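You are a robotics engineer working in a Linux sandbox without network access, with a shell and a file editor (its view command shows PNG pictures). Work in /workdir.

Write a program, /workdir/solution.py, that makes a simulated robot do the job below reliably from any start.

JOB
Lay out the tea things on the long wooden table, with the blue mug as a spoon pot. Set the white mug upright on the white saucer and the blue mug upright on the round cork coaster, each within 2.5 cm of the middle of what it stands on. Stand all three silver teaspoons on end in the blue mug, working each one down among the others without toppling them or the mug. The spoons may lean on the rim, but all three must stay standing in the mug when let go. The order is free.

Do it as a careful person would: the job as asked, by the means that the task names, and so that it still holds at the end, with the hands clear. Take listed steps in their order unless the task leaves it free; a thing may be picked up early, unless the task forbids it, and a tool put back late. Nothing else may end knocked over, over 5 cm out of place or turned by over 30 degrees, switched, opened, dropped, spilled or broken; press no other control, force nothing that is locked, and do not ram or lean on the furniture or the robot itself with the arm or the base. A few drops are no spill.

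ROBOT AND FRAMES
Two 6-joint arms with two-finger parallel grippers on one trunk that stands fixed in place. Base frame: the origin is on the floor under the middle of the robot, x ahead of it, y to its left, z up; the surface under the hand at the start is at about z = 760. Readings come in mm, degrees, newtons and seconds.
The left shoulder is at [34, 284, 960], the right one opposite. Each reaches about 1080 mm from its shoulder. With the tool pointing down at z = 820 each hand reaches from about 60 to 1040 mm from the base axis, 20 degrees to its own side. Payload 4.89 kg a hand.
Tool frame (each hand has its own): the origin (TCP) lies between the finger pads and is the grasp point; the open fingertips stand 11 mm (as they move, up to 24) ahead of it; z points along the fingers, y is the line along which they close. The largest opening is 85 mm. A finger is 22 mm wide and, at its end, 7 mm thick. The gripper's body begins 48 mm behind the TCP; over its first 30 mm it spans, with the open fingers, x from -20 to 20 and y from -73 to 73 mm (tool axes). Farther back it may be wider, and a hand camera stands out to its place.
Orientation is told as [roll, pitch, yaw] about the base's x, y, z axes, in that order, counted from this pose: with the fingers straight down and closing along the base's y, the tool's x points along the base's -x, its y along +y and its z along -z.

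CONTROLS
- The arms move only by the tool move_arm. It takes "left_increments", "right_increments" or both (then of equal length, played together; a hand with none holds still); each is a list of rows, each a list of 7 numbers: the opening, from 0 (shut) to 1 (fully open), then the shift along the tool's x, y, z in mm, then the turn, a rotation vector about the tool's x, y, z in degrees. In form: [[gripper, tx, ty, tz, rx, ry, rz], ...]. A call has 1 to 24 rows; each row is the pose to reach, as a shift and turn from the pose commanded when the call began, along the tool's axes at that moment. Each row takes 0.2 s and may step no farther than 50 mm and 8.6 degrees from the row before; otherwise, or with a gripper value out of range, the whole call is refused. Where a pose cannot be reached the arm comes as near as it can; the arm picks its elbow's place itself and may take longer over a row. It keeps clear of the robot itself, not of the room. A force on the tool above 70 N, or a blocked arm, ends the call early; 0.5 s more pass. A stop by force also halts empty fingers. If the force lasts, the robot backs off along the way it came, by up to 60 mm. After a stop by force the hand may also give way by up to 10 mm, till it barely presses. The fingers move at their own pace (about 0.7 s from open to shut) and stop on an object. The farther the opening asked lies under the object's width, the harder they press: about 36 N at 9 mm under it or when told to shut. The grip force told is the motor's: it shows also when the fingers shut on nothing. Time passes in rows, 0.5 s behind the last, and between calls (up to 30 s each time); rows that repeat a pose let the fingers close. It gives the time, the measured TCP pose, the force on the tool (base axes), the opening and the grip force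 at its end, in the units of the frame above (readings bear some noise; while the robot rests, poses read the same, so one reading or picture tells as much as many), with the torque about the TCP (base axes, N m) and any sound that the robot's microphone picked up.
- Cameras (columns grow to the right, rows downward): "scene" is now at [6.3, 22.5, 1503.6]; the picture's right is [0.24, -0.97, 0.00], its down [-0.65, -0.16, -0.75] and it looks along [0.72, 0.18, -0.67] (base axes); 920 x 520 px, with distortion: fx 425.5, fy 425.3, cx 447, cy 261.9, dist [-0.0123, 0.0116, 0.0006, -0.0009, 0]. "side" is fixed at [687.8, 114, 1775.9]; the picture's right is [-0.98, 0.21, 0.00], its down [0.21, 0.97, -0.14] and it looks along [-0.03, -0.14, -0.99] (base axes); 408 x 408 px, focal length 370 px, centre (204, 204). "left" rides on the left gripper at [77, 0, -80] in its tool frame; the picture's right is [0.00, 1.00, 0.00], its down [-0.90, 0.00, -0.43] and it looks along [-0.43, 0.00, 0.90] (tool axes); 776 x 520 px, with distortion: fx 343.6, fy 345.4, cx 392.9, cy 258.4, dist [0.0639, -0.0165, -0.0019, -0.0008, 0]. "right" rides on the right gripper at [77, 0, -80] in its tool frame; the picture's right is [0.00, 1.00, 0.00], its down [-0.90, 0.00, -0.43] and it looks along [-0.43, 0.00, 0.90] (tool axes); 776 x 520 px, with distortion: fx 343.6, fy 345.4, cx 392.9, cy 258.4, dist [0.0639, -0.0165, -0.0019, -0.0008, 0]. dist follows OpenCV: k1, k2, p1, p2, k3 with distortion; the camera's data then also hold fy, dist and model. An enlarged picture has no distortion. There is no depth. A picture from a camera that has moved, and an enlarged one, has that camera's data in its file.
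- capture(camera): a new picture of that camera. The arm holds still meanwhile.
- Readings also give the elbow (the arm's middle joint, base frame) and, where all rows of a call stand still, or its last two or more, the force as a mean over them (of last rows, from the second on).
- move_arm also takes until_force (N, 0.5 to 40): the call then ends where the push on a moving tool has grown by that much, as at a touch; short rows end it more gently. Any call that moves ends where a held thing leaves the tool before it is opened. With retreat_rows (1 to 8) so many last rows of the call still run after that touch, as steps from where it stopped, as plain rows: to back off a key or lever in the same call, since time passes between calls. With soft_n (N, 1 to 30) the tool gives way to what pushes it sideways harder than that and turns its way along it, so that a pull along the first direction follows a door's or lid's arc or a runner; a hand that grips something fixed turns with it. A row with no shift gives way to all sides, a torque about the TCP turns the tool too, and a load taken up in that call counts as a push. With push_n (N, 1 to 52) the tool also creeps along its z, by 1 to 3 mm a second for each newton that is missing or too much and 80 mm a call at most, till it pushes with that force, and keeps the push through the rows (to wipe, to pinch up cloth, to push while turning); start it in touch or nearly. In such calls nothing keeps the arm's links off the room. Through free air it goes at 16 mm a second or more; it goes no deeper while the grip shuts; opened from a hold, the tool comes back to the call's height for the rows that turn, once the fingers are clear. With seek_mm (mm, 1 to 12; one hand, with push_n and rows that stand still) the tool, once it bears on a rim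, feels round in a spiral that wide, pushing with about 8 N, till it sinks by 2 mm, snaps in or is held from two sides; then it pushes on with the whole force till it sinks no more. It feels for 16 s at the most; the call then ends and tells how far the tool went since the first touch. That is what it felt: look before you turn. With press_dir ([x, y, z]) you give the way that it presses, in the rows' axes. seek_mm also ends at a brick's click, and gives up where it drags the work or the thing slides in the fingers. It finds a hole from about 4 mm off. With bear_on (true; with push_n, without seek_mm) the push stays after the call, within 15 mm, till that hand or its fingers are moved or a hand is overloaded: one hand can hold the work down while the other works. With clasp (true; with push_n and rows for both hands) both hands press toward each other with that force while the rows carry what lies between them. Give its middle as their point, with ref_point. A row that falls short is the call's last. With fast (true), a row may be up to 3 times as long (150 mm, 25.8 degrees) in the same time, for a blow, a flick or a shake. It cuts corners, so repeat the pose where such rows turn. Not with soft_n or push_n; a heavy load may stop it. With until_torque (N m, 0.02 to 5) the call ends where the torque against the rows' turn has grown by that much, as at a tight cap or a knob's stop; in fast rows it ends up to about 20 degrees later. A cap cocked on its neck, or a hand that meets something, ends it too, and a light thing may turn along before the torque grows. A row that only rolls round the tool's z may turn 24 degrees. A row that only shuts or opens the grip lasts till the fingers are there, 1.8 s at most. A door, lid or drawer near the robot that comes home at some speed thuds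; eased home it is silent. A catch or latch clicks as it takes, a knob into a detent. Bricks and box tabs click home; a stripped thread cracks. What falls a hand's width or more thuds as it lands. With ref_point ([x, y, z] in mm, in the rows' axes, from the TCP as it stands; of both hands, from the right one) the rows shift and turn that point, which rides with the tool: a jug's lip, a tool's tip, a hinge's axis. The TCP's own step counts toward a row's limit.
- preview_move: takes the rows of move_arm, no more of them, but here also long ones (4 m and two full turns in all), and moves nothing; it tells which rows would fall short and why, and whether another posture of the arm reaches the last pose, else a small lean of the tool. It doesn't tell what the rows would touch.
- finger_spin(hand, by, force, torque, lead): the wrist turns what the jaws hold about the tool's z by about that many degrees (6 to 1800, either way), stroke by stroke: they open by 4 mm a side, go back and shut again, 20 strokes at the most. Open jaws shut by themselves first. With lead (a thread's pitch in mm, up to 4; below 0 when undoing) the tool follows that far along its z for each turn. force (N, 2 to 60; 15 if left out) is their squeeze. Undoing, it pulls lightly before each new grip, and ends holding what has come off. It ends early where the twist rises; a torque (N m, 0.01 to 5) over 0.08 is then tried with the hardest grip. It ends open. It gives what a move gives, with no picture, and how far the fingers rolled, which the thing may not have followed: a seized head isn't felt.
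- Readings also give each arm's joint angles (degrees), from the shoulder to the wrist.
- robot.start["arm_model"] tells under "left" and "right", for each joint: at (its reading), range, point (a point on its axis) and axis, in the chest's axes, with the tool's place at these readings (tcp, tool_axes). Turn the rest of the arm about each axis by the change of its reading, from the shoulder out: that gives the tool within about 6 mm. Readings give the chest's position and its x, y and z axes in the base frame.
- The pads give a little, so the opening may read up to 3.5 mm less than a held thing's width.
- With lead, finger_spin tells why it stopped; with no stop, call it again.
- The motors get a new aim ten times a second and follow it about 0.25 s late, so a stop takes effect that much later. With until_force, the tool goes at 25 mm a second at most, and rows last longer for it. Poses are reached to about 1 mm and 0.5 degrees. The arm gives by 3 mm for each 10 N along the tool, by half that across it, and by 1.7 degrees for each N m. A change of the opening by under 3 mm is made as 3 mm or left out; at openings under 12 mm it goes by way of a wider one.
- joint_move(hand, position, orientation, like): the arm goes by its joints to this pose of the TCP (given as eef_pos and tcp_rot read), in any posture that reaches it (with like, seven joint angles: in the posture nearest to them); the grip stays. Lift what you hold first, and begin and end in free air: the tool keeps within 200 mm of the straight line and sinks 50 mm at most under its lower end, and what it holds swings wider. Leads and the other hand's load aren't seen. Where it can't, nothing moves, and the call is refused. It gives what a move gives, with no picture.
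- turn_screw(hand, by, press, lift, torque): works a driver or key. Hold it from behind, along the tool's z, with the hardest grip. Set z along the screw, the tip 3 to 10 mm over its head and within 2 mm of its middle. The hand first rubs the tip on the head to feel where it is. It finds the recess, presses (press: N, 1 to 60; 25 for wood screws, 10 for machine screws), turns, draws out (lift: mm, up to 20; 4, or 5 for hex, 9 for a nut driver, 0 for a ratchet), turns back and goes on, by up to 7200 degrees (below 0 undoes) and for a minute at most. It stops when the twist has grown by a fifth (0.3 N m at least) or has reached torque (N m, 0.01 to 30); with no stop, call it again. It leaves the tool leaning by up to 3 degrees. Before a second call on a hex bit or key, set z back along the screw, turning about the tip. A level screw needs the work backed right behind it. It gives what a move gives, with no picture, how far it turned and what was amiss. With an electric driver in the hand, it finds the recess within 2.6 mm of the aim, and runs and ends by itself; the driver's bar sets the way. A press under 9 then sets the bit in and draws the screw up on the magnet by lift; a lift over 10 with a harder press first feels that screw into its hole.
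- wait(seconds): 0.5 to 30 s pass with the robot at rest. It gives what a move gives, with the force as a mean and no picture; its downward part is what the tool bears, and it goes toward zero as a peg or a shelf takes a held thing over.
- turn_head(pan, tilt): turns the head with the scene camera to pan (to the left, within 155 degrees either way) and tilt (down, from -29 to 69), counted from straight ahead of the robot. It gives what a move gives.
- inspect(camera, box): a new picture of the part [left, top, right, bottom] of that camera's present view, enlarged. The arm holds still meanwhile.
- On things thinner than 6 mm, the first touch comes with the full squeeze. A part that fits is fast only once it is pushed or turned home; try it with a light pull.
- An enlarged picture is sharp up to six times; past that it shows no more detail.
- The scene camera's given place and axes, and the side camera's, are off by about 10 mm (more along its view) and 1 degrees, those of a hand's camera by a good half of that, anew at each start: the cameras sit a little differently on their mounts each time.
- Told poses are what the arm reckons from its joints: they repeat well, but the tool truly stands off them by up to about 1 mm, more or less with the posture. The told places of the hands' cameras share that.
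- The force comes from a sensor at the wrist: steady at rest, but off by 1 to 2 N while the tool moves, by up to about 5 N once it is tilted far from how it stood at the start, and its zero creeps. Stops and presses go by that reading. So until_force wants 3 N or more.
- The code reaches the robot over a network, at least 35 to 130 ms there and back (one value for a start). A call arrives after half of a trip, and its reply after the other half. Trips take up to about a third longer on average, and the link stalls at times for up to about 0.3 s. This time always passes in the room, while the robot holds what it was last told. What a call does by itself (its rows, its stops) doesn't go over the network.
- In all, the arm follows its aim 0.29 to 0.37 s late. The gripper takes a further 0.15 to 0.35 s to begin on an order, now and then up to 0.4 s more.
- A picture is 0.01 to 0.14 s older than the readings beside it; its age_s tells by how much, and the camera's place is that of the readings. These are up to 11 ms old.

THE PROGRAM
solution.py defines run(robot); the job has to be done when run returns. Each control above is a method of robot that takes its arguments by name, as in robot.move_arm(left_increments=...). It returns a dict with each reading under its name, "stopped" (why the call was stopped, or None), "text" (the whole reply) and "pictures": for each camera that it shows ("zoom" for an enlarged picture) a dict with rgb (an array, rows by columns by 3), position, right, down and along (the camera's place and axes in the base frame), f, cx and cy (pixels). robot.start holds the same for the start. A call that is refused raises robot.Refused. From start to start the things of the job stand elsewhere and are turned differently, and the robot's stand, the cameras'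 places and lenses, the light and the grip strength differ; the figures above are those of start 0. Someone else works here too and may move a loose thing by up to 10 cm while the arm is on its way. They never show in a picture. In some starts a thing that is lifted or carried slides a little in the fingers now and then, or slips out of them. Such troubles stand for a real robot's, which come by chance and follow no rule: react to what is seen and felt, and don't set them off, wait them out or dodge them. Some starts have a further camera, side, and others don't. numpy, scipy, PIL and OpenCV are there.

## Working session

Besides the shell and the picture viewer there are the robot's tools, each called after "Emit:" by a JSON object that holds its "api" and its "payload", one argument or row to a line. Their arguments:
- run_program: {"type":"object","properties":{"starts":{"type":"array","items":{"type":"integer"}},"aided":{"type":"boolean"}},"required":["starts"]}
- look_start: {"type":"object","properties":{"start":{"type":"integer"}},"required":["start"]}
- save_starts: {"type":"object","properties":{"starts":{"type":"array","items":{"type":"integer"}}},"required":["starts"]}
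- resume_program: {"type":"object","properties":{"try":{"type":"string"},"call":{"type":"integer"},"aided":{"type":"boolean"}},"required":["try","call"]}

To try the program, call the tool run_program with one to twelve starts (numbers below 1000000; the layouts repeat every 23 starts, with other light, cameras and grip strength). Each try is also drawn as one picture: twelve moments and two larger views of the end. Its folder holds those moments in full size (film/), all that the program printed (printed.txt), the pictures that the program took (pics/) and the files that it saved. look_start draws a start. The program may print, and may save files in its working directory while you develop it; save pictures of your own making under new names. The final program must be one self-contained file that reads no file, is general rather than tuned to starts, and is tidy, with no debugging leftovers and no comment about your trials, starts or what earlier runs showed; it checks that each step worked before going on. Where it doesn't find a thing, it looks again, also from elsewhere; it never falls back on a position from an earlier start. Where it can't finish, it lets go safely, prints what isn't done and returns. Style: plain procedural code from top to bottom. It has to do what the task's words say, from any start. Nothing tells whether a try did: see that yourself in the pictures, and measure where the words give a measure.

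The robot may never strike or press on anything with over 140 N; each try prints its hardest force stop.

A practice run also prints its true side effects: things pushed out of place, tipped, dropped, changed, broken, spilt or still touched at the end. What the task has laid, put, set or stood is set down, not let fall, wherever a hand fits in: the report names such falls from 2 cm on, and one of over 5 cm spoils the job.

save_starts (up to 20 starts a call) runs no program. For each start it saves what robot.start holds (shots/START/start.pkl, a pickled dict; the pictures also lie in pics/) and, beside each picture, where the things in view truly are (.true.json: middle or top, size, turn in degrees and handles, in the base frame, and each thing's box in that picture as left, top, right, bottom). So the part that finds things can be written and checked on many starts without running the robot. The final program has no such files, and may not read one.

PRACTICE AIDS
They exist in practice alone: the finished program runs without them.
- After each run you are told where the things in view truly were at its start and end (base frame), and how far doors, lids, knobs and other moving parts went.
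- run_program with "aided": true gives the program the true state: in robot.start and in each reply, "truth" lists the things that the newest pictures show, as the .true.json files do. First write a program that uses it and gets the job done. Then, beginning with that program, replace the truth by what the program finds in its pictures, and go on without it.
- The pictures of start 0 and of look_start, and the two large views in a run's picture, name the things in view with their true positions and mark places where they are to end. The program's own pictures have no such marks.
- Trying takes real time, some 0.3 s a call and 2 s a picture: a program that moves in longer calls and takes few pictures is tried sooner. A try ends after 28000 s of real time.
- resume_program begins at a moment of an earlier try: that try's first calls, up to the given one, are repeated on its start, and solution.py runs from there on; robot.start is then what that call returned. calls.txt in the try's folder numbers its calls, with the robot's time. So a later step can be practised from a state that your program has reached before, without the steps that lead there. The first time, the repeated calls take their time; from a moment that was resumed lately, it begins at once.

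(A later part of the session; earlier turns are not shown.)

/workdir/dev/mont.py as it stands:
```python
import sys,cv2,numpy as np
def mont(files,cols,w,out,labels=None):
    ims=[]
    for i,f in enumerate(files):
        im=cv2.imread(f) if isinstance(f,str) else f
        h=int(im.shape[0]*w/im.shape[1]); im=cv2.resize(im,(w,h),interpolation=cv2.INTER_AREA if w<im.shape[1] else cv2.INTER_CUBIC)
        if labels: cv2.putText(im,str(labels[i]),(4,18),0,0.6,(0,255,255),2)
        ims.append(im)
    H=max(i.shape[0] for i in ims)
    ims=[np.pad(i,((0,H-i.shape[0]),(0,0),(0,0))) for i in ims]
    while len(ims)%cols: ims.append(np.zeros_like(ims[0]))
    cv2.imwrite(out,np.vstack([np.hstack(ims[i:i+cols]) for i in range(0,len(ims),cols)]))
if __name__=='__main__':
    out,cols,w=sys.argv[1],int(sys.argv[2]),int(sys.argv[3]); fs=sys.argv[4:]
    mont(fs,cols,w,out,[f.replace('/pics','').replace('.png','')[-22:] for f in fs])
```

View /workdir/dev/m1.png

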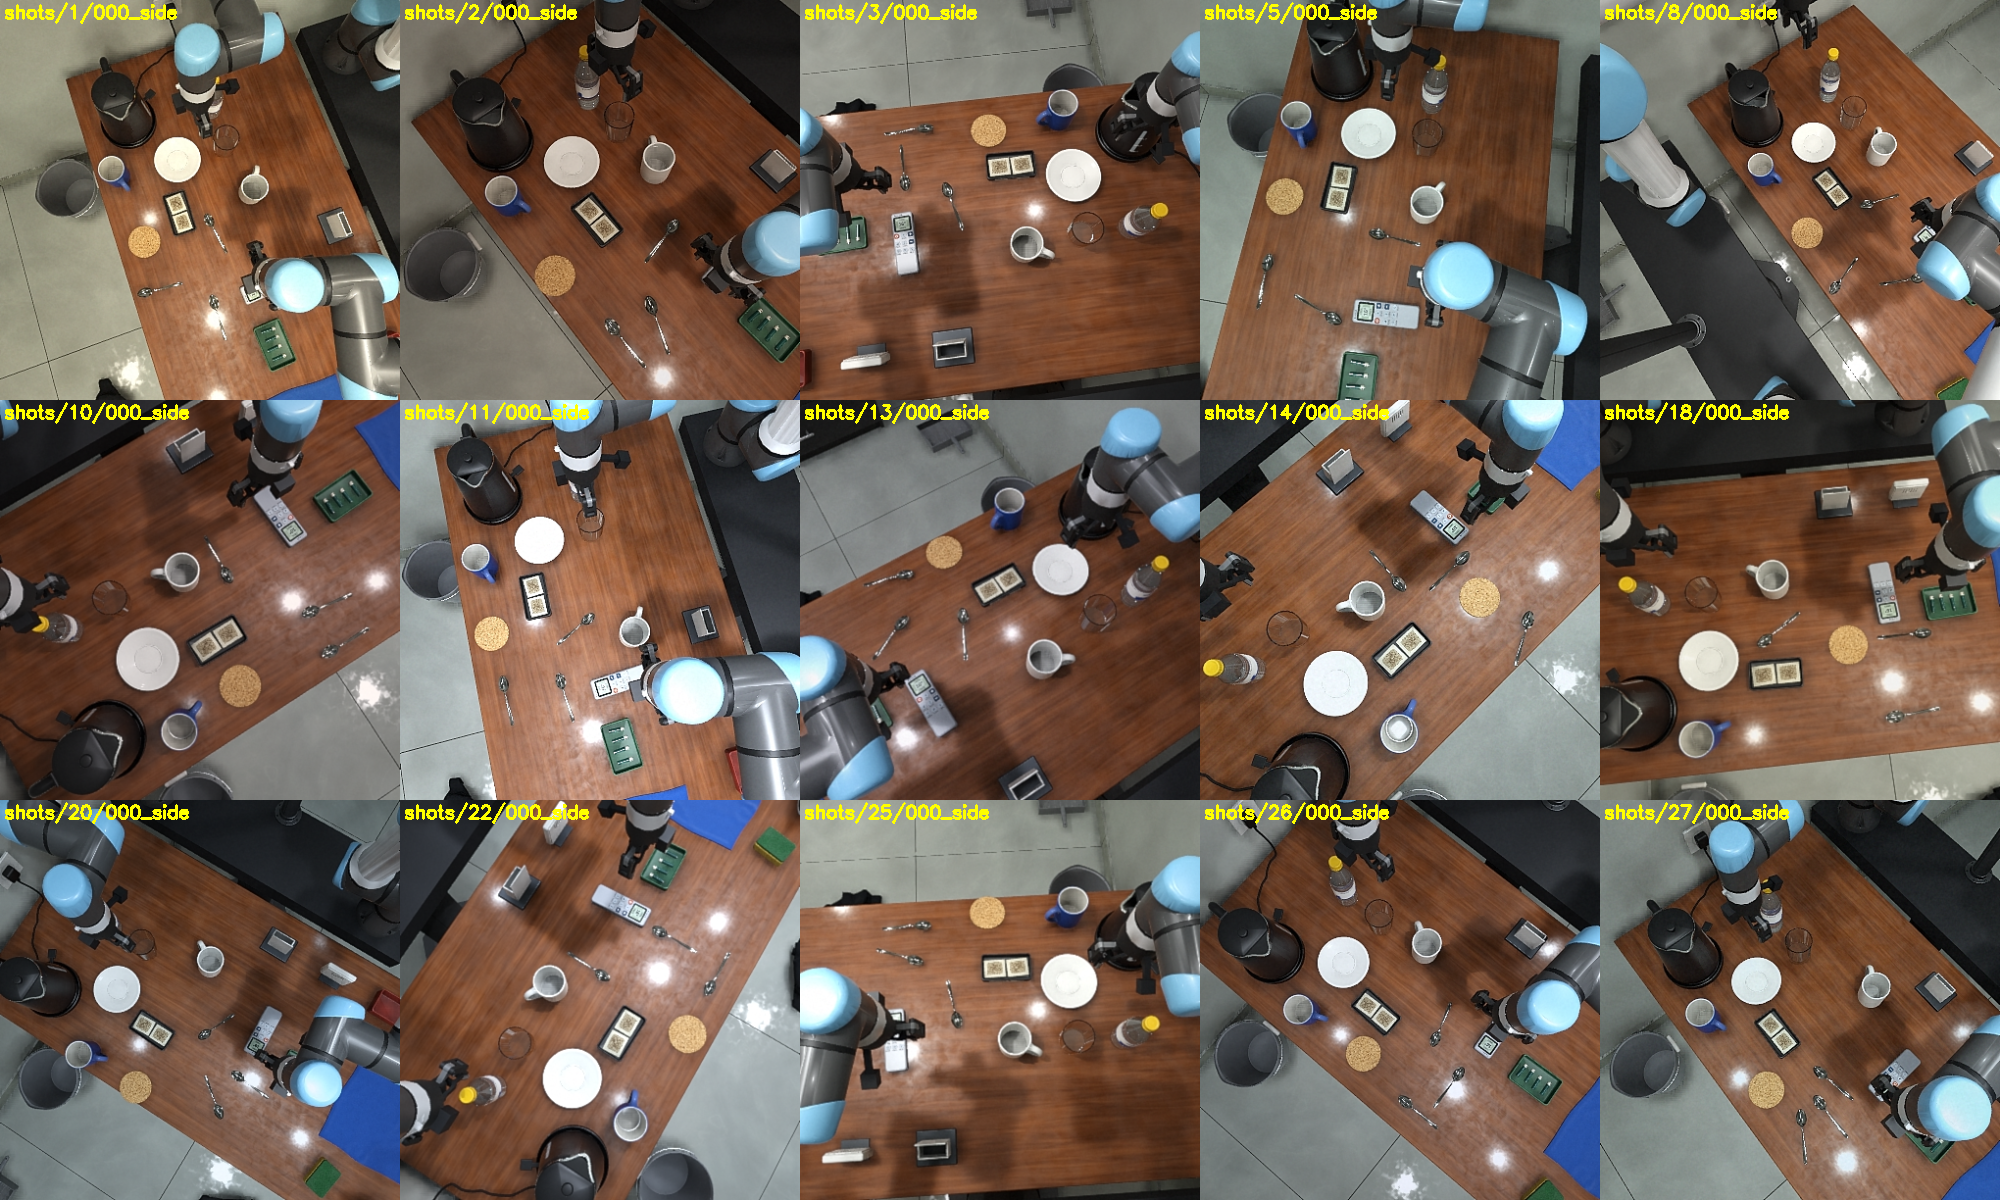

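View /workdir/dev/m2.png

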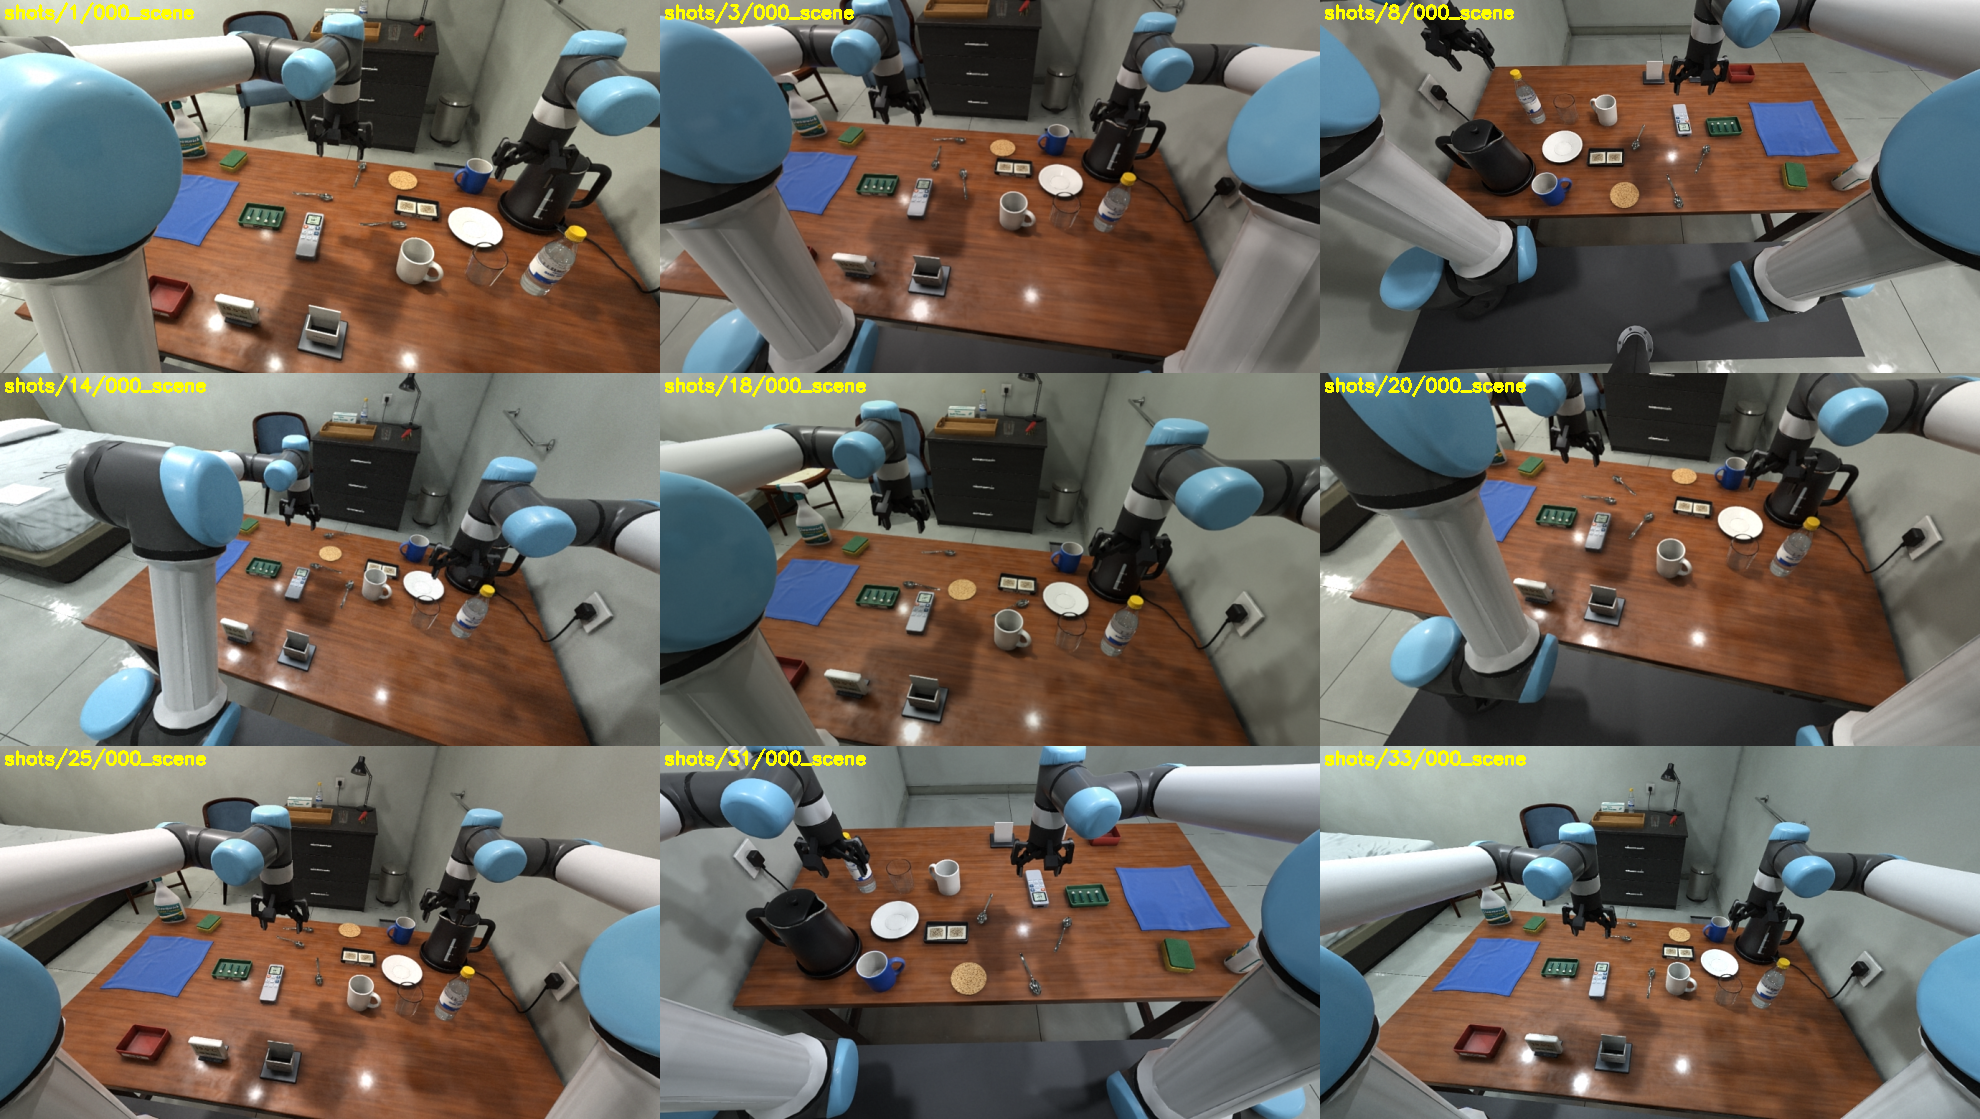

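```bash
cd /workdir
cat > dev/base.py <<'E'
import numpy as np, cv2, pickle, time
from scipy.spatial.transform import Rotation as Rot
TABLE=760.0
DOWN=np.diag([-1.0,1.0,-1.0])
UP=np.array([0,0,1.0])
SIGN={'left':-1.0,'right':1.0}
def rot(axis,deg): return Rot.from_euler(axis,deg,degrees=True).as_matrix()
def ori(yaw,tilt=0.0,roll=0.0):
    return rot('z',yaw)@rot('y',-tilt)@rot('x',roll)@DOWN
def ik(hand,p,R):
    m=np.array([1,SIGN[hand],1.0])
    tz=R[...,2]*m; tx=R[...,0]*m
    W=p*m-242*tz-[60,-420,960]
    rho=np.hypot(W[...,0],W[...,1])
    q1=np.arctan2(W[...,1],W[...,0])-np.arcsin(np.clip(134/rho,-1,1))
    u=np.stack([np.cos(q1),np.sin(q1),0*q1],-1); v=np.cross(UP,u)
    q6=np.arccos(np.clip((tz*v).sum(-1),-1,1))
    phi=np.arctan2(-(tz*u).sum(-1),-tz[...,2])
    w=np.cos(phi)[...,None]*u-np.sin(phi)[...,None]*UP
    P=W-100*w
    a,h=(P*u).sum(-1),P[...,2]
    d=np.hypot(a,h)
    q4=np.arccos(np.clip((d*d-425**2-392**2)/(2*425*392),-1,1))
    q2=np.arctan2(a,h)-np.arctan2(392*np.sin(q4),425+392*np.cos(q4))
    q7=np.arctan2(-(tx*np.cross(tz,w)).sum(-1),-(tx*w).sum(-1))
    return np.degrees(np.stack([q1,q2,q4,q2+q4-phi,q6,q7],-1)),d
def fk(hand,q):
    q1,q2,q4,q5,q6,q7=np.moveaxis(np.radians(q)[...,None],-2,0)
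    u=np.concatenate([np.cos(q1),np.sin(q1),0*q1],-1); v=np.cross(UP,u)
    phi=q2+q4-q5
    w=np.cos(phi)*u-np.sin(phi)*UP; n=np.cos(phi)*UP+np.sin(phi)*u
    E=[60,-420,960]+425*(np.sin(q2)*u+np.cos(q2)*UP)
    P=E+392*(np.sin(q2+q4)*u+np.cos(q2+q4)*UP)
    tz=v*np.cos(q6)-n*np.sin(q6)
    tx=-w*np.cos(q7)-np.cross(tz,w)*np.sin(q7)
    m=np.array([1,SIGN[hand],1.0])
    tz=tz*m; tx=tx*m
    return (P+134*v+100*w)*m+242*tz,np.stack([tx,np.cross(tz,tx),tz],-1)
S={}
def note(r):
    S.update({k:v for k,v in r.items() if k!='pictures'}); return r
def pose(hand):
    return np.array(S[hand+'_eef_pos'],float),Rot.from_euler('xyz',S[hand+'_tcp_rot'],degrees=True).as_matrix()@DOWN
def joints(hand): return np.delete(np.array(S[hand+'_joint angles'],float),2)
GRIP={'left':1.0,'right':1.0}
def follow(robot,hand,ps,Rs,**kw):
    for i in range(0,len(ps),24):
        p0,R0=pose(hand)
        rows=[[GRIP[hand],*(R0.T@(p-p0)),*Rot.from_matrix(R0.T@R).as_rotvec(degrees=True)] for p,R in zip(ps[i:i+24],Rs[i:i+24])]
        r=note(robot.move_arm(**{hand+'_increments':[[float(x) for x in w] for w in rows]},**kw))
        if r['stopped']: break
    return r
def line(robot,hand,p,R=None,step=30,turn=6,**kw):
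    p0,R0=pose(hand); p=np.array(p,float)
    if R is None: R=R0
    rv=Rot.from_matrix(R0.T@R).as_rotvec()
    n=int(max(1,np.ceil(np.linalg.norm(p-p0)/step),np.ceil(np.degrees(np.linalg.norm(rv))/turn)))
    t=np.arange(1,n+1)/n
    return follow(robot,hand,p0+t[:,None]*(p-p0),R0@Rot.from_rotvec(t[:,None]*rv).as_matrix(),**kw)
def swing(robot,hand,p,R):
    q0=joints(hand); q1,d=ik(hand,np.array(p,float),R)
    if d>816: print('out of reach',d)
    for n in range(1,200):
        t=np.arange(n+1)/n
        ps,Rs=fk(hand,q0+t[:,None]*(q1-q0))
        if np.linalg.norm(np.diff(ps,axis=0),axis=1).max()<44 and np.degrees(Rot.from_matrix(Rs[:-1].transpose(0,2,1)@Rs[1:]).magnitude()).max()<7.5: break
    return follow(robot,hand,ps[1:],Rs[1:])
def grip(robot,hand,mm):
    GRIP[hand]=mm/85
    return note(robot.move_arm(**{hand+'_increments':[[GRIP[hand],0,0,0,0,0,0]]*2}))
def show(hand,tag=''):
    print(tag,hand,S['clock'],S[hand+'_eef_pos'],S[hand+'_tcp_rot'],'F',S[hand+'_force'],'T',S[hand+'_wrist_torque'],'w',S[hand+'_gripper_width'],S[hand+'_grip_force'],S['stopped'])
E
python3 - <<'E'
import sys; sys.path.insert(0,'dev')
from base import *
for s in [0,1,7,8]:
    d=pickle.load(open(f'shots/{s}/start.pkl','rb')); note(d)
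    for h in SIGN:
        p,R=pose(h); q,dd=ik(h,p,R); p2,R2=fk(h,joints(h))
        print(s,h,q.round(1),joints(h),(p2-p).round(1),np.abs(R2-R).max().round(4))
E
```

```text
0 left [ 10.8  11.6  96.9 108.5  90.   10.8] [ 10.8  11.6  97.  108.6  90.   10.7] [-0.1 -0.2 -0.5] 0.0017
0 right [  8.9   9.5  91.6 101.1  90.    8.9] [  8.9   9.5  91.6 101.1  90.    8.9] [ 0.2  0.2 -0.2] 0.0
1 left [ 15.3  17.9  84.4 102.2  90.   15.3] [ 15.3  17.9  84.3 102.2  90.   15.4] [0.4 0.3 0.3] 0.0017
1 right [  0.5  12.   93.7 105.7  90.    0.5] [  0.5  12.1  93.6 105.7  90.    0.5] [0.5 0.4 0.1] 0.0
7 left [ 12.5   6.2 104.5 110.8  90.   12.7] [ 12.5   6.2 104.5 110.7  90.   12.7] [0.  0.1 0.4] 0.0
7 right [  1.    7.  102.4 109.6  90.3   1.1] [  1.    7.  102.4 109.6  90.3   1.1] [ 0.2 -0.2  0.2] 0.0001
8 left [-15.9   6.4  94.2 100.6  90.  -15.9] [-15.9   6.4  94.3 100.7  90.  -15.9] [ 0.1 -0.2 -0.5] 0.0
8 right [ 12.6   4.6 100.4 105.1  90.   12.7] [ 12.6   4.6 100.4 105.1  90.1  12.7] [ 0.1 -0.1  0.1] 0.0013
```

```bash
cd /workdir; cat > dev/e1.py <<'E'
def run(robot):
    note(robot.start); pics={}
    def cap(c,name,box=None):
        r=note(robot.capture(camera=c) if box is None else robot.inspect(camera=c,box=box))
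        k=c if box is None else 'zoom'
        pics[name]=dict(r['pictures'][k],pose=pose(c) if c!='scene' else None); print(name,list(r['pictures']),{a:b for a,b in r['pictures'][k].items() if a!='rgb'} if box else '')
    for h in SIGN:
        p,R=pose(h); r=line(robot,h,[p[0],p[1],1150]); print(r['text'],list(r['pictures']))
        swing(robot,h,[400,-400*SIGN[h],1200],ori(0)); show(h)
    note(robot.turn_head(pan=0,tilt=48)); cap('scene','head')
    h='left'
    swing(robot,h,[600,150,1200],ori(0,-10)); show(h); cap(h,'A')
    swing(robot,h,[800,100,1150],ori(-60,0)); show(h); cap(h,'B')
    cap('scene','arm')
    swing(robot,h,[580,60,900],ori(0,-15)); show(h); cap(h,'C'); cap(h,'Cz',[240,60,540,360])
    swing(robot,h,[580,170,900],ori(-90,20)); show(h); cap(h,'D')
    swing(robot,h,[590,180,830],ori(-90,30)); show(h); cap(h,'E'); cap(h,'Ez',[190,100,590,370])
    swing(robot,h,[600,150,950],ori(-90,0)); 
    swing(robot,h,[600,100,1100],ori(-90,0)); cap('scene','side1',[300,0,600,200])
    grip(robot,h,0); show(h); cap(h,'shut')
    swing(robot,'right',[600,-200,1100],ori(90,50)); show('right'); cap('right','other')
    swing(robot,h,[600,100,1100],ori(0,0)); cap('right','other2')
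    grip(robot,h,85);swing(robot,h,[600,100,1100],ori(-90,0)); cap('right','other3')
    pickle.dump(pics,open('pics.pkl','wb'))
E
cat dev/base.py dev/e1.py > solution.py
```

```text
(no output)
```

Emit:
{"api": "run_program", "payload": {
  "starts": [0],
  "aided": true
}}

```text
start 0: the program ran to its end; ended at 41 s after 31 calls; force stops 0; side effects: none; picture: runs/003_start0/film.png
truly, at the start (base frame, mm): mug middle [547.0, -42.0, 807.0], turned -120.0 degrees; saucer top [700.0, -215.0, 766.0], turned -90.0 degrees; mug middle [870.0, -160.0, 807.0], turned 110.0 degrees; coaster top [907.0, -6.0, 766.0], turned -70.0 degrees; teaspoon middle [890.0, 222.0, 767.0], turned -90.0 degrees; mug top [876.0, -177.0, 767.0], turned 110.0 degrees; teaspoon middle [580.0, 60.0, 767.0], turned -4.0 degrees; teaspoon middle [763.0, 305.0, 767.0], turned -155.0 degrees; lid middle [540.0, -340.0, 970.0], turned -80.0 degrees; grey remote minus key middle [570.0, 232.0, 783.0], slid to -0.0 (shut 0.0, open 1.0); grey remote plus key middle [590.0, 233.0, 783.0], slid to -0.0 (shut 0.0, open 1.0); grey remote light key middle [551.0, 231.0, 783.0], slid to -0.0 (shut 0.0, open 1.0); grey remote swing key middle [570.0, 250.0, 783.0], slid to -0.0 (shut 0.0, open 1.0); grey remote mode key middle [590.0, 251.0, 783.0], slid to -0.0 (shut 0.0, open 1.0); grey remote turbo key middle [551.0, 249.0, 783.0], slid to -0.0 (shut 0.0, open 1.0); grey remote fan key middle [569.0, 267.0, 783.0], slid to -0.0 (shut 0.0, open 1.0)
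truly, at the end (base frame, mm): mug middle [547.0, -42.0, 807.0], turned -120.0 degrees; saucer top [700.0, -215.0, 766.0], turned -90.0 degrees; mug middle [870.0, -160.0, 807.0], turned 110.0 degrees; coaster top [907.0, -6.0, 766.0], turned -70.0 degrees; teaspoon middle [890.0, 222.0, 767.0], turned -90.0 degrees; mug top [876.0, -177.0, 767.0], turned 110.0 degrees; teaspoon middle [580.0, 60.0, 767.0], turned -4.0 degrees; teaspoon middle [763.0, 305.0, 767.0], turned -155.0 degrees; lid middle [540.0, -340.0, 970.0], turned -80.0 degrees; water bottle middle [540.0, -340.0, 866.0], turned -80.0 degrees; kettle lid middle [810.0, -396.0, 975.0], turned to -0.0 degrees (shut 0.0, open 82.0); tumbler middle [540.0, -210.0, 806.0], turned -90.0 degrees; grey remote plus key middle [590.0, 233.0, 783.0], slid to -0.0 (shut 0.0, open 1.0); grey remote minus key middle [570.0, 232.0, 783.0], slid to -0.0 (shut 0.0, open 1.0); grey remote light key middle [551.0, 231.0, 783.0], slid to -0.0 (shut 0.0, open 1.0); saucer middle [700.0, -215.0, 770.0], turned -90.0 degrees
truly, parts that move: grey remote minus key slides from 0 (shut) to 1 (open) mm: -0 at the start, -0 to -0 on the way, -0 at the end; grey remote plus key slides from 0 (shut) to 1 (open) mm: -0 at the start, -0 to -0 on the way, -0 at the end; grey remote light key slides from 0 (shut) to 1 (open) mm: -0 at the start, -0 to -0 on the way, -0 at the end; grey remote swing key slides from 0 (shut) to 1 (open) mm: -0 at the start, -0 to -0 on the way, -0 at the end; grey remote mode key slides from 0 (shut) to 1 (open) mm: -0 at the start, -0 to -0 on the way, -0 at the end; grey remote turbo key slides from 0 (shut) to 1 (open) mm: -0 at the start, -0 to -0 on the way, -0 at the end; grey remote fan key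 slides from 0 (shut) to 1 (open) mm: -0 at the start, -0 to -0 on the way, -0 at the end; kettle lid turns from 0 (shut) to 82 (open) degrees: -0 at the start, -0 to -0 on the way, -0 at the end
t_wrist_torque: [0.04, 0.06, 0.01]
left_gripper_width: 85.3
left_grip_force: 0.0
left_joint angles: [-19.7, -23.2, 0.0, 99.7, 76.6, 90.0, -19.7]
left_elbow: [-94.9, 357.0, 1350.9]
right_eef_pos: [586.8, -202.1, 1150.0]
right_tcp_rot: [0.0, 0.0, 0.0]
right_force: [0.0, 0.2, -0.3]
right_wrist_torque: [-0.05, -0.03, 0.0]
right_gripper_width: 85.3
right_grip_force: 0.1
right_joint angles: [8.9, 8.4, 0.0, 79.9, 88.4, 90.0, 8.9]
right_elbow: [120.0, -402.9, 1380.0]
right joints allow a turn about the tool's z of: [160.0, -180.0]
chest position: [0.0, 0.1, 959.9]
chest axes: [[1.0, 0.0, -0.0001], [0.0, 1.0, 0.0], [0.0001, 0.0, 1.0]]
head pan, tilt: [13.7, 41.8] []
 right 7.7 [399.9, -400.3, 1199.7] [0.1, -0.1, 0.0] F [-0.1, 0.3, 0.2] T [-0.07, -0.03, 0.01] w 85.3 0.1 None
head ['scene'] 
 left 11.7 [599.8, 149.8, 1199.2] [0.1, 10.0, 0.1] F [0.4, -0.1, 0.6] T [0.02, 0.05, 0.0] w 85.3 0.0 None
A ['left'] 
out of reach 818.3309905416355
 left 14.5 [798.4, 100.4, 1150.0] [-0.1, -0.1, -60.2] F [-0.4, 0.7, 0.0] T [-0.09, -0.05, -0.01] w 85.3 0.0 None
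B ['left'] 
arm ['scene'] 
 left 17.6 [580.7, 59.2, 899.6] [0.2, 14.9, 0.1] F [0.0, -0.6, 0.4] T [0.13, -0.06, 0.0] w 85.3 0.0 None
C ['left'] 
Cz ['zoom'] {'position': array([527.8,  60.5, 997.2]), 'right': array([-7.0e-04,  1.0e+00,  1.7e-03]), 'down': array([9.832e-01, 4.000e-04, 1.827e-01]), 'along': array([ 0.1827,  0.0018, -0.9832]), 'f': 607.4, 'cx': 392.6, 'cy': 341.4, 'age_s': 0.029}
 left 21.4 [579.6, 170.3, 900.3] [0.2, -20.4, -90.1] F [0.9, 0.4, 0.2] T [-0.07, 0.16, 0.0] w 85.3 0.0 None
D ['left'] 
 left 22.6 [589.6, 180.3, 829.9] [0.0, -29.7, -90.1] F [1.8, 0.6, 0.2] T [-0.13, 0.29, -0.01] w 85.3 0.1 None
E ['left'] 
Ez ['zoom'] {'position': array([590.4, 288.2, 861.4]), 'right': array([ 1.e+00,  2.e-04, -9.e-04]), 'down': array([ 0.0009, -0.5707,  0.8211]), 'along': array([-4.000e-04, -8.211e-01, -5.707e-01]), 'f': 671.6, 'cx': 392.8, 'cy': 303.3, 'age_s': 0.042}
side1 ['zoom'] {'position': array([   2.8,   -0. , 1493.7]), 'right': array([ 6.e-04, -1.e+00, -1.e-04]), 'down': array([-7.425e-01, -4.000e-04, -6.699e-01]), 'along': array([ 6.699e-01,  4.000e-04, -7.425e-01]), 'f': 1093.2, 'cx': 451.4, 'cy': 676.6, 'age_s': 0.034}
 left 28.5 [600.2, 100.9, 1100.2] [-0.1, -0.3, -90.0] F [0.4, 0.0, -0.5] T [0.02, 0.05, 0.01] w 0.0 28.4 None
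shut ['left'] 
 right 32.3 [600.4, -200.1, 1100.3] [0.1, -50.1, 90.0] F [1.3, 2.0, 1.7] T [-0.4, 0.11, 0.13] w 85.3 0.1 None
other ['right'] 
other2 ['right'] 
other3 ['right']
```

```bash
cd /workdir; ls runs/003_start0 runs/003_start0/pics | tr '\n' ' '; python3 - <<'E'
import pickle,cv2,sys
sys.path.insert(0,'dev')
from mont import mont
P=pickle.load(open('runs/003_start0/pics.pkl','rb'))
print({k:v['rgb'].shape for k,v in P.items()})
ks=['head','A','B','Cz','Ez','side1']
mont([P[k]['rgb'][...,::-1].copy() for k in ks],3,660,'dev/m1.png',ks)
ks=['shut','other','other2','other3']
mont([P[k]['rgb'][...,::-1].copy() for k in ks],2,776,'dev/m2.png',ks)
E
```

```text
runs/003_start0: calls.txt film film.png pics pics.pkl printed.txt solution.py  runs/003_start0/pics: 000_left.json 000_left.png 000_right.json 000_right.png 000_scene.json 000_scene.png 000_side.json 000_side.png 007_scene.json 007_scene.png 009_left.json 009_left.png 012_left.json 012_left.png 013_scene.json 013_scene.png 015_left.json 015_left.png 016_zoom.json 016_zoom.png 019_left.json 019_left.png 021_left.json 021_left.png 022_zoom.json 022_zoom.png 025_zoom.json 025_zoom.png 028_left.json 028_left.png 030_right.json 030_right.png 033_right.json 033_right.png 037_right.json 037_right.png {'head': (520, 920, 3), 'A': (520, 776, 3), 'B': (520, 776, 3), 'arm': (520, 920, 3), 'C': (520, 776, 3), 'Cz': (519, 776, 3), 'D': (520, 776, 3), 'E': (520, 776, 3), 'Ez': (519, 776, 3), 'side1': (518, 920, 3), 'shut': (520, 776, 3), 'other': (520, 776, 3), 'other2': (520, 776, 3), 'other3': (520, 776, 3)}
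```

View /workdir/dev/m1.png

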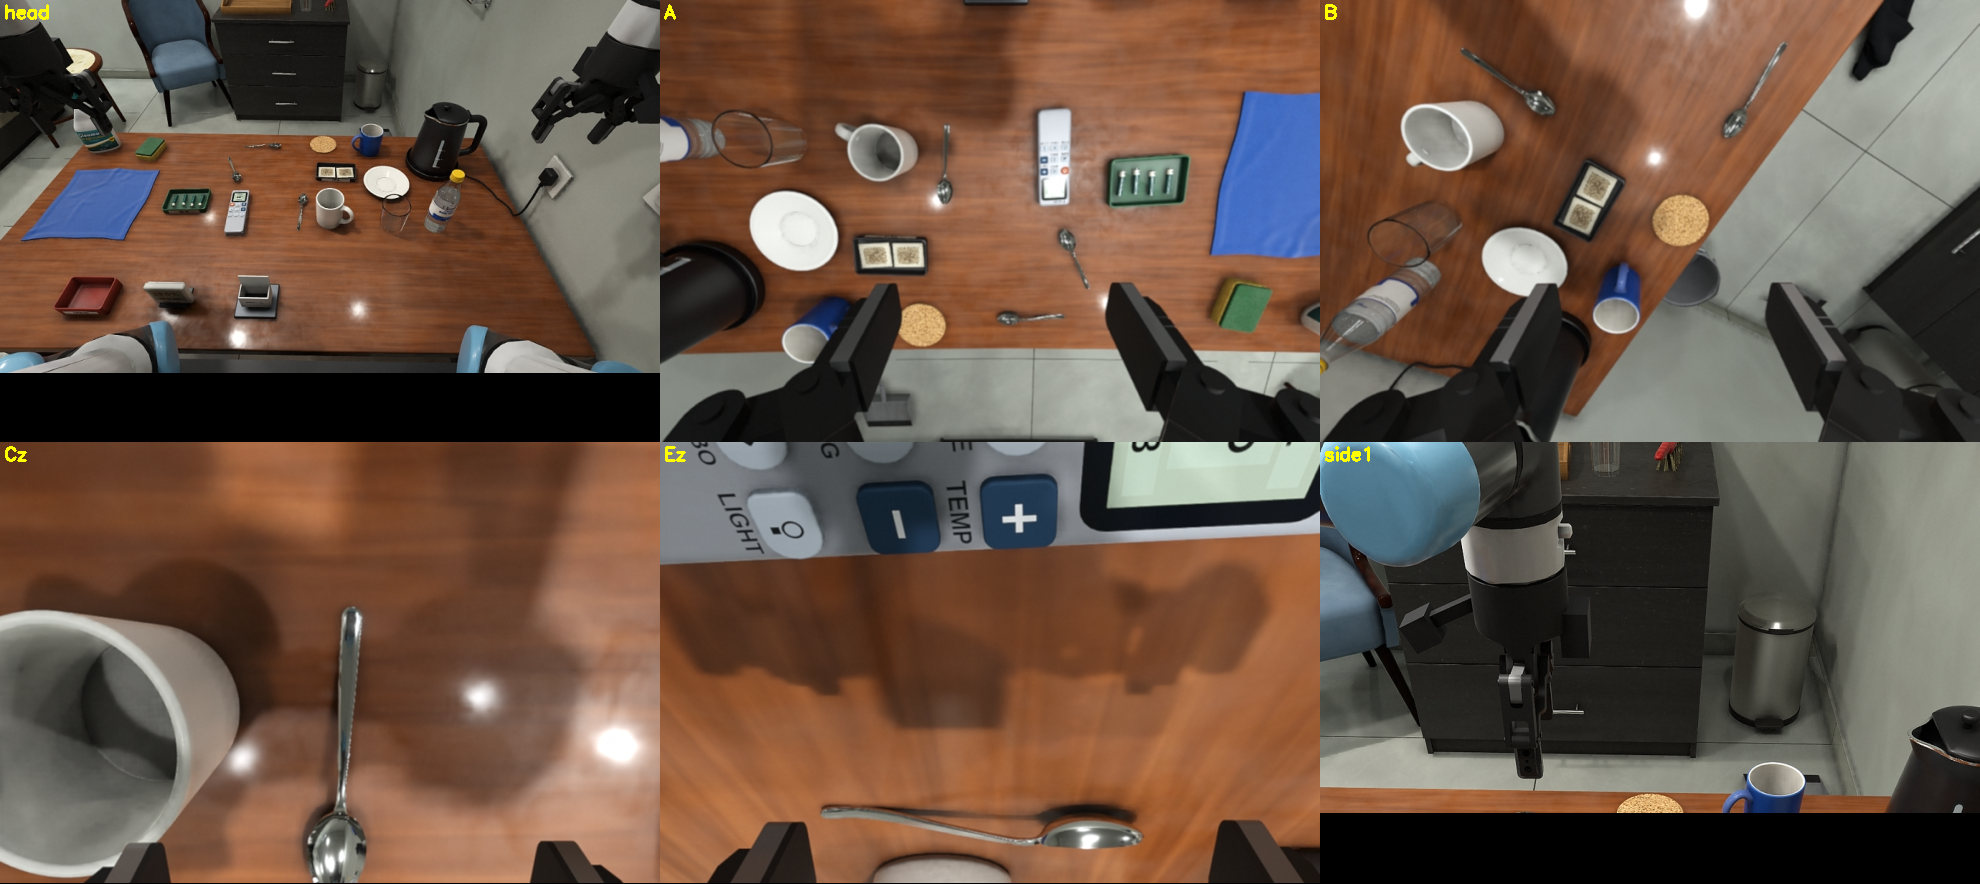

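View /workdir/dev/m2.png

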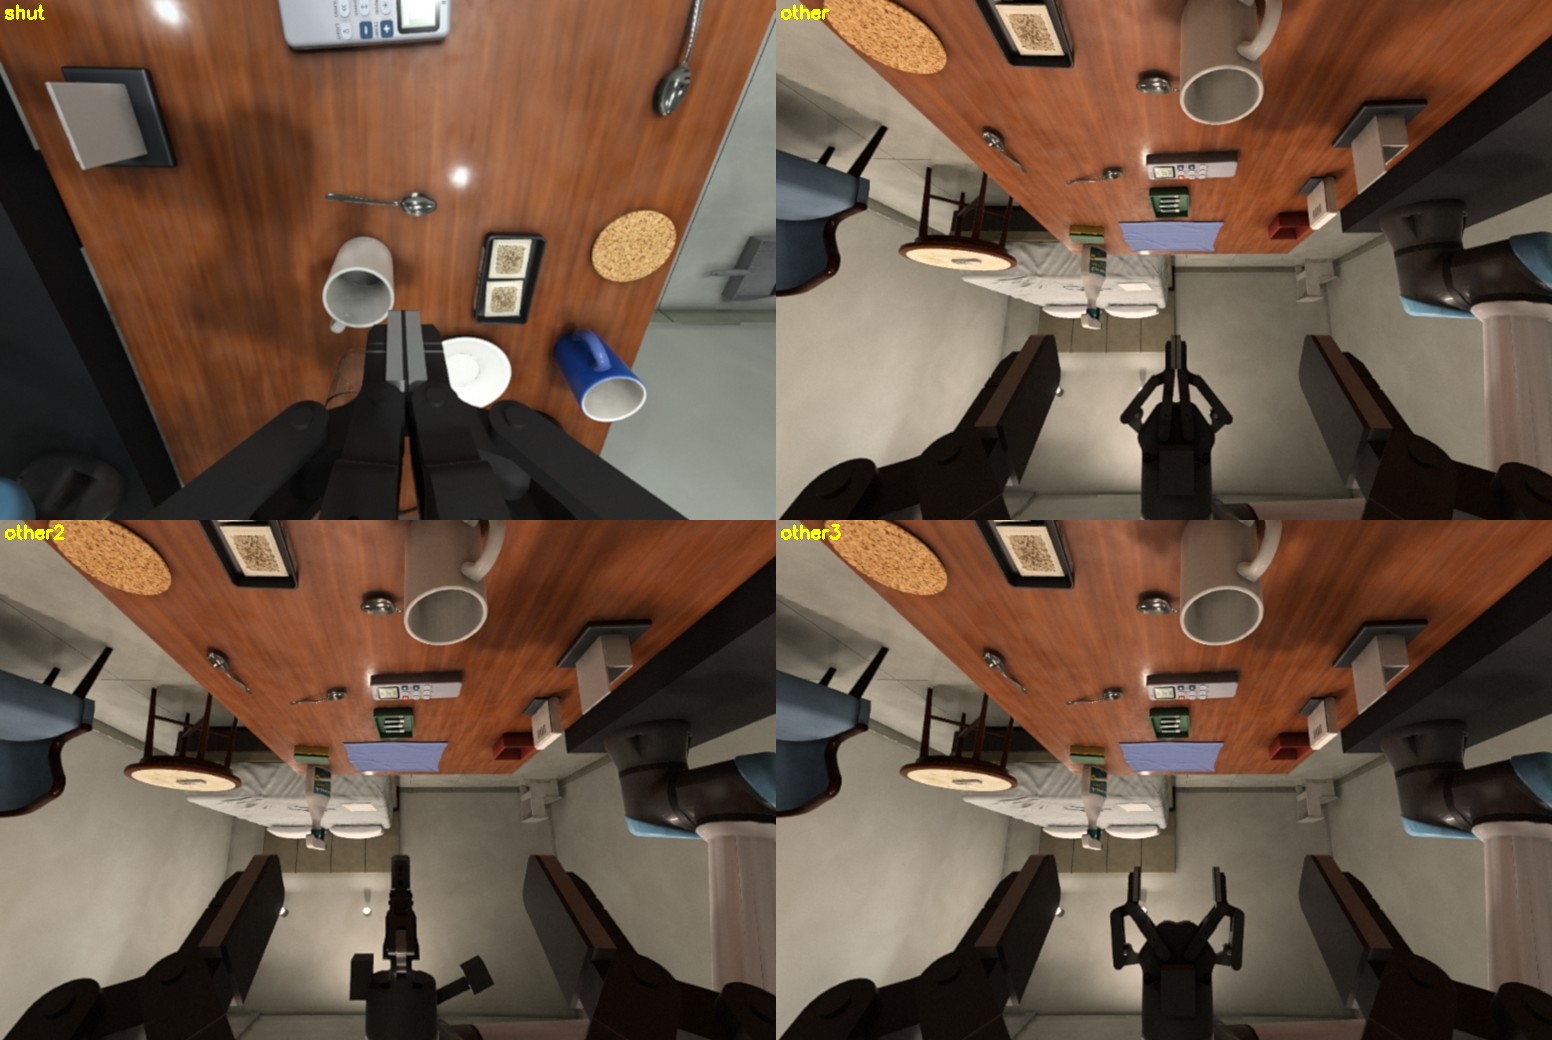

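```bash
cd /workdir
cat > dev/e2.py <<'E'
def d2(a): return np.array([np.cos(np.radians(a)),np.sin(np.radians(a)),0])
def run(robot):
    note(robot.start); pics={}
    def cap(c,name,box=None):
        r=note(robot.capture(camera=c) if box is None else robot.inspect(camera=c,box=box))
        k=c if box is None else 'zoom'
        pics[name]=dict(r['pictures'][k],pose=pose(c) if c!='scene' else None)
        print('   ',name,[(t['name'],t['centre'],t['yaw'],t['tilt'],t['foot_top_z']) for t in r.get('truth',[]) if t['name'] in('mug','teaspoon') and 'centre' in t])
    for h in SIGN:
        p,R=pose(h); r=line(robot,h,[p[0],p[1],1150])
        swing(robot,h,[400,-400*SIGN[h],1200],ori(0))
    note(robot.turn_head(pan=0,tilt=42))
    h='right'
    R=ori(-60,25); g=np.array([876,-177,850.])+37*d2(-150)
    swing(robot,h,g+[0,0,220],R); grip(robot,h,36); show(h)
    line(robot,h,g+[0,0,50],R); show(h); cap(h,'pre')
    line(robot,h,g,R,until_force=6); show(h,'down')
    grip(robot,h,0); show(h,'shut'); cap(h,'shut')
    line(robot,h,g+[0,0,35],R,step=10); note(robot.wait(seconds=0.5)); show(h,'lift'); cap(h,'lift'); cap('scene','lift_s',[440,140,590,240])
    R=ori(20,25); g=np.array([907,-6,856.])+37*d2(-70)
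    print(ik(h,g,R))
    line(robot,h,g+[0,0,29],R,step=15,turn=4); show(h,'over'); cap('scene','over_s',[370,140,520,240])
    line(robot,h,g+[0,0,8],R,step=15); show(h,'near')
    line(robot,h,g-[0,0,10],R,step=2,until_force=3); show(h,'touch'); print(S['text'][:300])
    note(robot.wait(seconds=0.5)); show(h)
    grip(robot,h,30); show(h,'open')
    line(robot,h,g+[0,0,60],R); cap(h,'after')
    line(robot,h,g+[-150,0,220],R); swing(robot,h,[400,-400,1200],ori(0))
    pickle.dump(pics,open('pics.pkl','wb'))
E
cat dev/base.py dev/e2.py > solution.py
cat > dev/pm.py <<'E'
import pickle,cv2,sys,glob
sys.path.insert(0,'dev')
from mont import mont
run=sorted(glob.glob('runs/*'))[-1] if sys.argv[1]=='-' else sys.argv[1]
P=pickle.load(open(run+'/pics.pkl','rb'))
ks=sys.argv[4:] or list(P)
mont([P[k]['rgb'][...,::-1].copy() for k in ks],int(sys.argv[2]),int(sys.argv[3]),'dev/m1.png',ks)
E
```

```text
(no output)
```

Emit:
{"api": "run_program", "payload": {
  "starts": [0],
  "aided": true
}}

```text
start 0: the program ran to its end; ended at 42 s after 26 calls; force stops 0; side effects: none; picture: runs/004_start0/film.png
truly, at the start (base frame, mm): mug middle [547.0, -42.0, 807.0], turned -120.0 degrees; saucer top [700.0, -215.0, 766.0], turned -90.0 degrees; mug middle [870.0, -160.0, 807.0], turned 110.0 degrees; coaster top [907.0, -6.0, 766.0], turned -70.0 degrees; teaspoon middle [890.0, 222.0, 767.0], turned -90.0 degrees; mug top [876.0, -177.0, 767.0], turned 110.0 degrees; teaspoon middle [580.0, 60.0, 767.0], turned -4.0 degrees; teaspoon middle [763.0, 305.0, 767.0], turned -155.0 degrees; lid middle [540.0, -340.0, 970.0], turned -80.0 degrees; grey remote minus key middle [570.0, 232.0, 783.0], slid to -0.0 (shut 0.0, open 1.0); grey remote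 plus key middle [590.0, 233.0, 783.0], slid to -0.0 (shut 0.0, open 1.0); grey remote light key middle [551.0, 231.0, 783.0], slid to -0.0 (shut 0.0, open 1.0); grey remote swing key middle [570.0, 250.0, 783.0], slid to -0.0 (shut 0.0, open 1.0); grey remote mode key middle [590.0, 251.0, 783.0], slid to -0.0 (shut 0.0, open 1.0); grey remote turbo key middle [551.0, 249.0, 783.0], slid to -0.0 (shut 0.0, open 1.0); grey remote fan key middle [569.0, 267.0, 783.0], slid to -0.0 (shut 0.0, open 1.0)
truly, at the end (base frame, mm): mug middle [547.0, -42.0, 807.0], turned -120.0 degrees; saucer top [700.0, -215.0, 766.0], turned -90.0 degrees; mug middle [894.0, -8.0, 813.0], turned -176.0 degrees; coaster top [907.0, -6.0, 766.0], turned -70.0 degrees; teaspoon middle [890.0, 222.0, 767.0], turned -90.0 degrees; mug top [912.0, -7.0, 773.0], turned -176.0 degrees; teaspoon middle [580.0, 60.0, 767.0], turned -4.0 degrees; teaspoon middle [763.0, 305.0, 767.0], turned -155.0 degrees; air conditioner switch rocker middle [350.0, -615.0, 1103.0], turned to 7.0 degrees (shut -7.0, open 7.0); lid middle [540.0, -340.0, 970.0], turned -80.0 degrees; water bottle middle [540.0, -340.0, 866.0], turned -80.0 degrees; kettle base plug middle [580.0, -618.0, 930.0], turned 180.0 degrees; room thermometer middle [306.0, 350.0, 802.0], turned -90.0 degrees
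truly, parts that move: grey remote minus key slides from 0 (shut) to 1 (open) mm: -0 at the start, -0 to -0 on the way, -0 at the end; grey remote plus key slides from 0 (shut) to 1 (open) mm: -0 at the start, -0 to -0 on the way, -0 at the end; grey remote light key slides from 0 (shut) to 1 (open) mm: -0 at the start, -0 to -0 on the way, -0 at the end; grey remote swing key slides from 0 (shut) to 1 (open) mm: -0 at the start, -0 to -0 on the way, -0 at the end; grey remote mode key slides from 0 (shut) to 1 (open) mm: -0 at the start, -0 to -0 on the way, -0 at the end; grey remote turbo key slides from 0 (shut) to 1 (open) mm: -0 at the start, -0 to -0 on the way, -0 at the end; grey remote fan key slides from 0 (shut) to 1 (open) mm: -0 at the start, -0 to -0 on the way, -0 at the end; kettle lid turns from 0 (shut) to 82 (open) degrees: -0 at the start, -0 to -0 on the way, -0 at the end
25.5, -59.9] F [-0.3, -0.9, -3.4] T [0.04, 0.04, 0.04] w 7.9 35.7 None
    lift [('mug', [547.0, -42.0, 807.0], -120.0, 0, [760.0, 855.0]), ('mug', [871.0, -164.0, 842.0], 105.0, 1, [793.0, 890.0]), ('teaspoon', [890.0, 222.0, 767.0], -90.0, 0, [760.0, 774.0]), ('teaspoon', [580.0, 60.0, 767.0], -4.0, 0, [760.0, 774.0]), ('teaspoon', [763.0, 305.0, 767.0], -155.0, 0, [760.0, 774.0])]
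    lift_s [('mug', [547.0, -42.0, 807.0], -120.0, 0, [760.0, 855.0]), ('mug', [871.0, -164.0, 842.0], 105.0, 1, [793.0, 890.0]), ('teaspoon', [890.0, 222.0, 767.0], -90.0, 0, [760.0, 774.0]), ('teaspoon', [580.0, 60.0, 767.0], -4.0, 0, [760.0, 774.0]), ('teaspoon', [763.0, 305.0, 767.0], -155.0, 0, [760.0, 774.0])]
(array([ 15.06241889,  60.26353281,  50.28796386, 135.47000398,
        87.91541005,  -4.4769454 ]), np.float64(739.7163554652375))
over right 28.7 [919.1, -40.8, 885.4] [0.5, -25.1, 20.0] F [0.5, 1.1, -2.6] T [-0.24, 0.06, -0.02] w 7.9 35.9 None
    over_s [('mug', [547.0, -42.0, 807.0], -120.0, 0, [760.0, 855.0]), ('mug', [893.0, -8.0, 843.0], -175.0, 1, [795.0, 891.0]), ('teaspoon', [890.0, 222.0, 767.0], -90.0, 0, [760.0, 774.0]), ('teaspoon', [580.0, 60.0, 767.0], -4.0, 0, [760.0, 774.0]), ('teaspoon', [763.0, 305.0, 767.0], -155.0, 0, [760.0, 774.0])]
near right 29.9 [919.8, -40.6, 864.8] [-0.4, -25.0, 20.4] F [0.6, 0.8, -1.6] T [-0.24, 0.11, -0.02] w 7.9 35.6 None
touch right 32.0 [919.9, -40.7, 856.2] [0.0, -25.0, 19.7] F [0.8, 2.7, -1.3] T [-0.41, 0.19, -0.1] w 7.9 35.6 stopped in row 7 (right hand): the force on the tool changed by as much as was asked; the commanded pose now lies on the row's line, as far along as the tool got
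clock: 32.0
left_eef_pos: [401.0, 399.9, 1199.8]
left_tcp_rot: [0.0, 0.0, 0.0]
left_force: [0.8, -0.6, -0.3]
left_wrist_torque: [0.1, 0.11, 0.02]
left_gripper_width: 85.3
left_grip_force: 0.1
left_joint angles: [-19.7, -23.2, 0.0, 99.8, 76.6, 90.0, -19.8]
left_elbow: [-94.9, 357.0, 1350.9]
right_eef
 right 33.1 [920.1, -40.8, 856.4] [-0.1, -25.1, 19.7] F [1.0, 2.6, -1.7] T [-0.44, 0.2, -0.11] w 7.9 36.2 None
open right 34.6 [920.1, -40.8, 856.4] [-0.1, -25.1, 19.7] F [0.6, 2.3, 1.1] T [-0.31, 0.15, -0.09] w 30.2 0.0 None
    after [('mug', [547.0, -42.0, 807.0], -120.0, 0, [760.0, 855.0]), ('mug', [894.0, -8.0, 813.0], -176.0, 0, [766.0, 861.0]), ('teaspoon', [890.0, 222.0, 767.0], -90.0, 0, [760.0, 774.0]), ('teaspoon', [580.0, 60.0, 767.0], -4.0, 0, [760.0, 774.0]), ('teaspoon', [763.0, 305.0, 767.0], -155.0, 0, [760.0, 774.0])]
```

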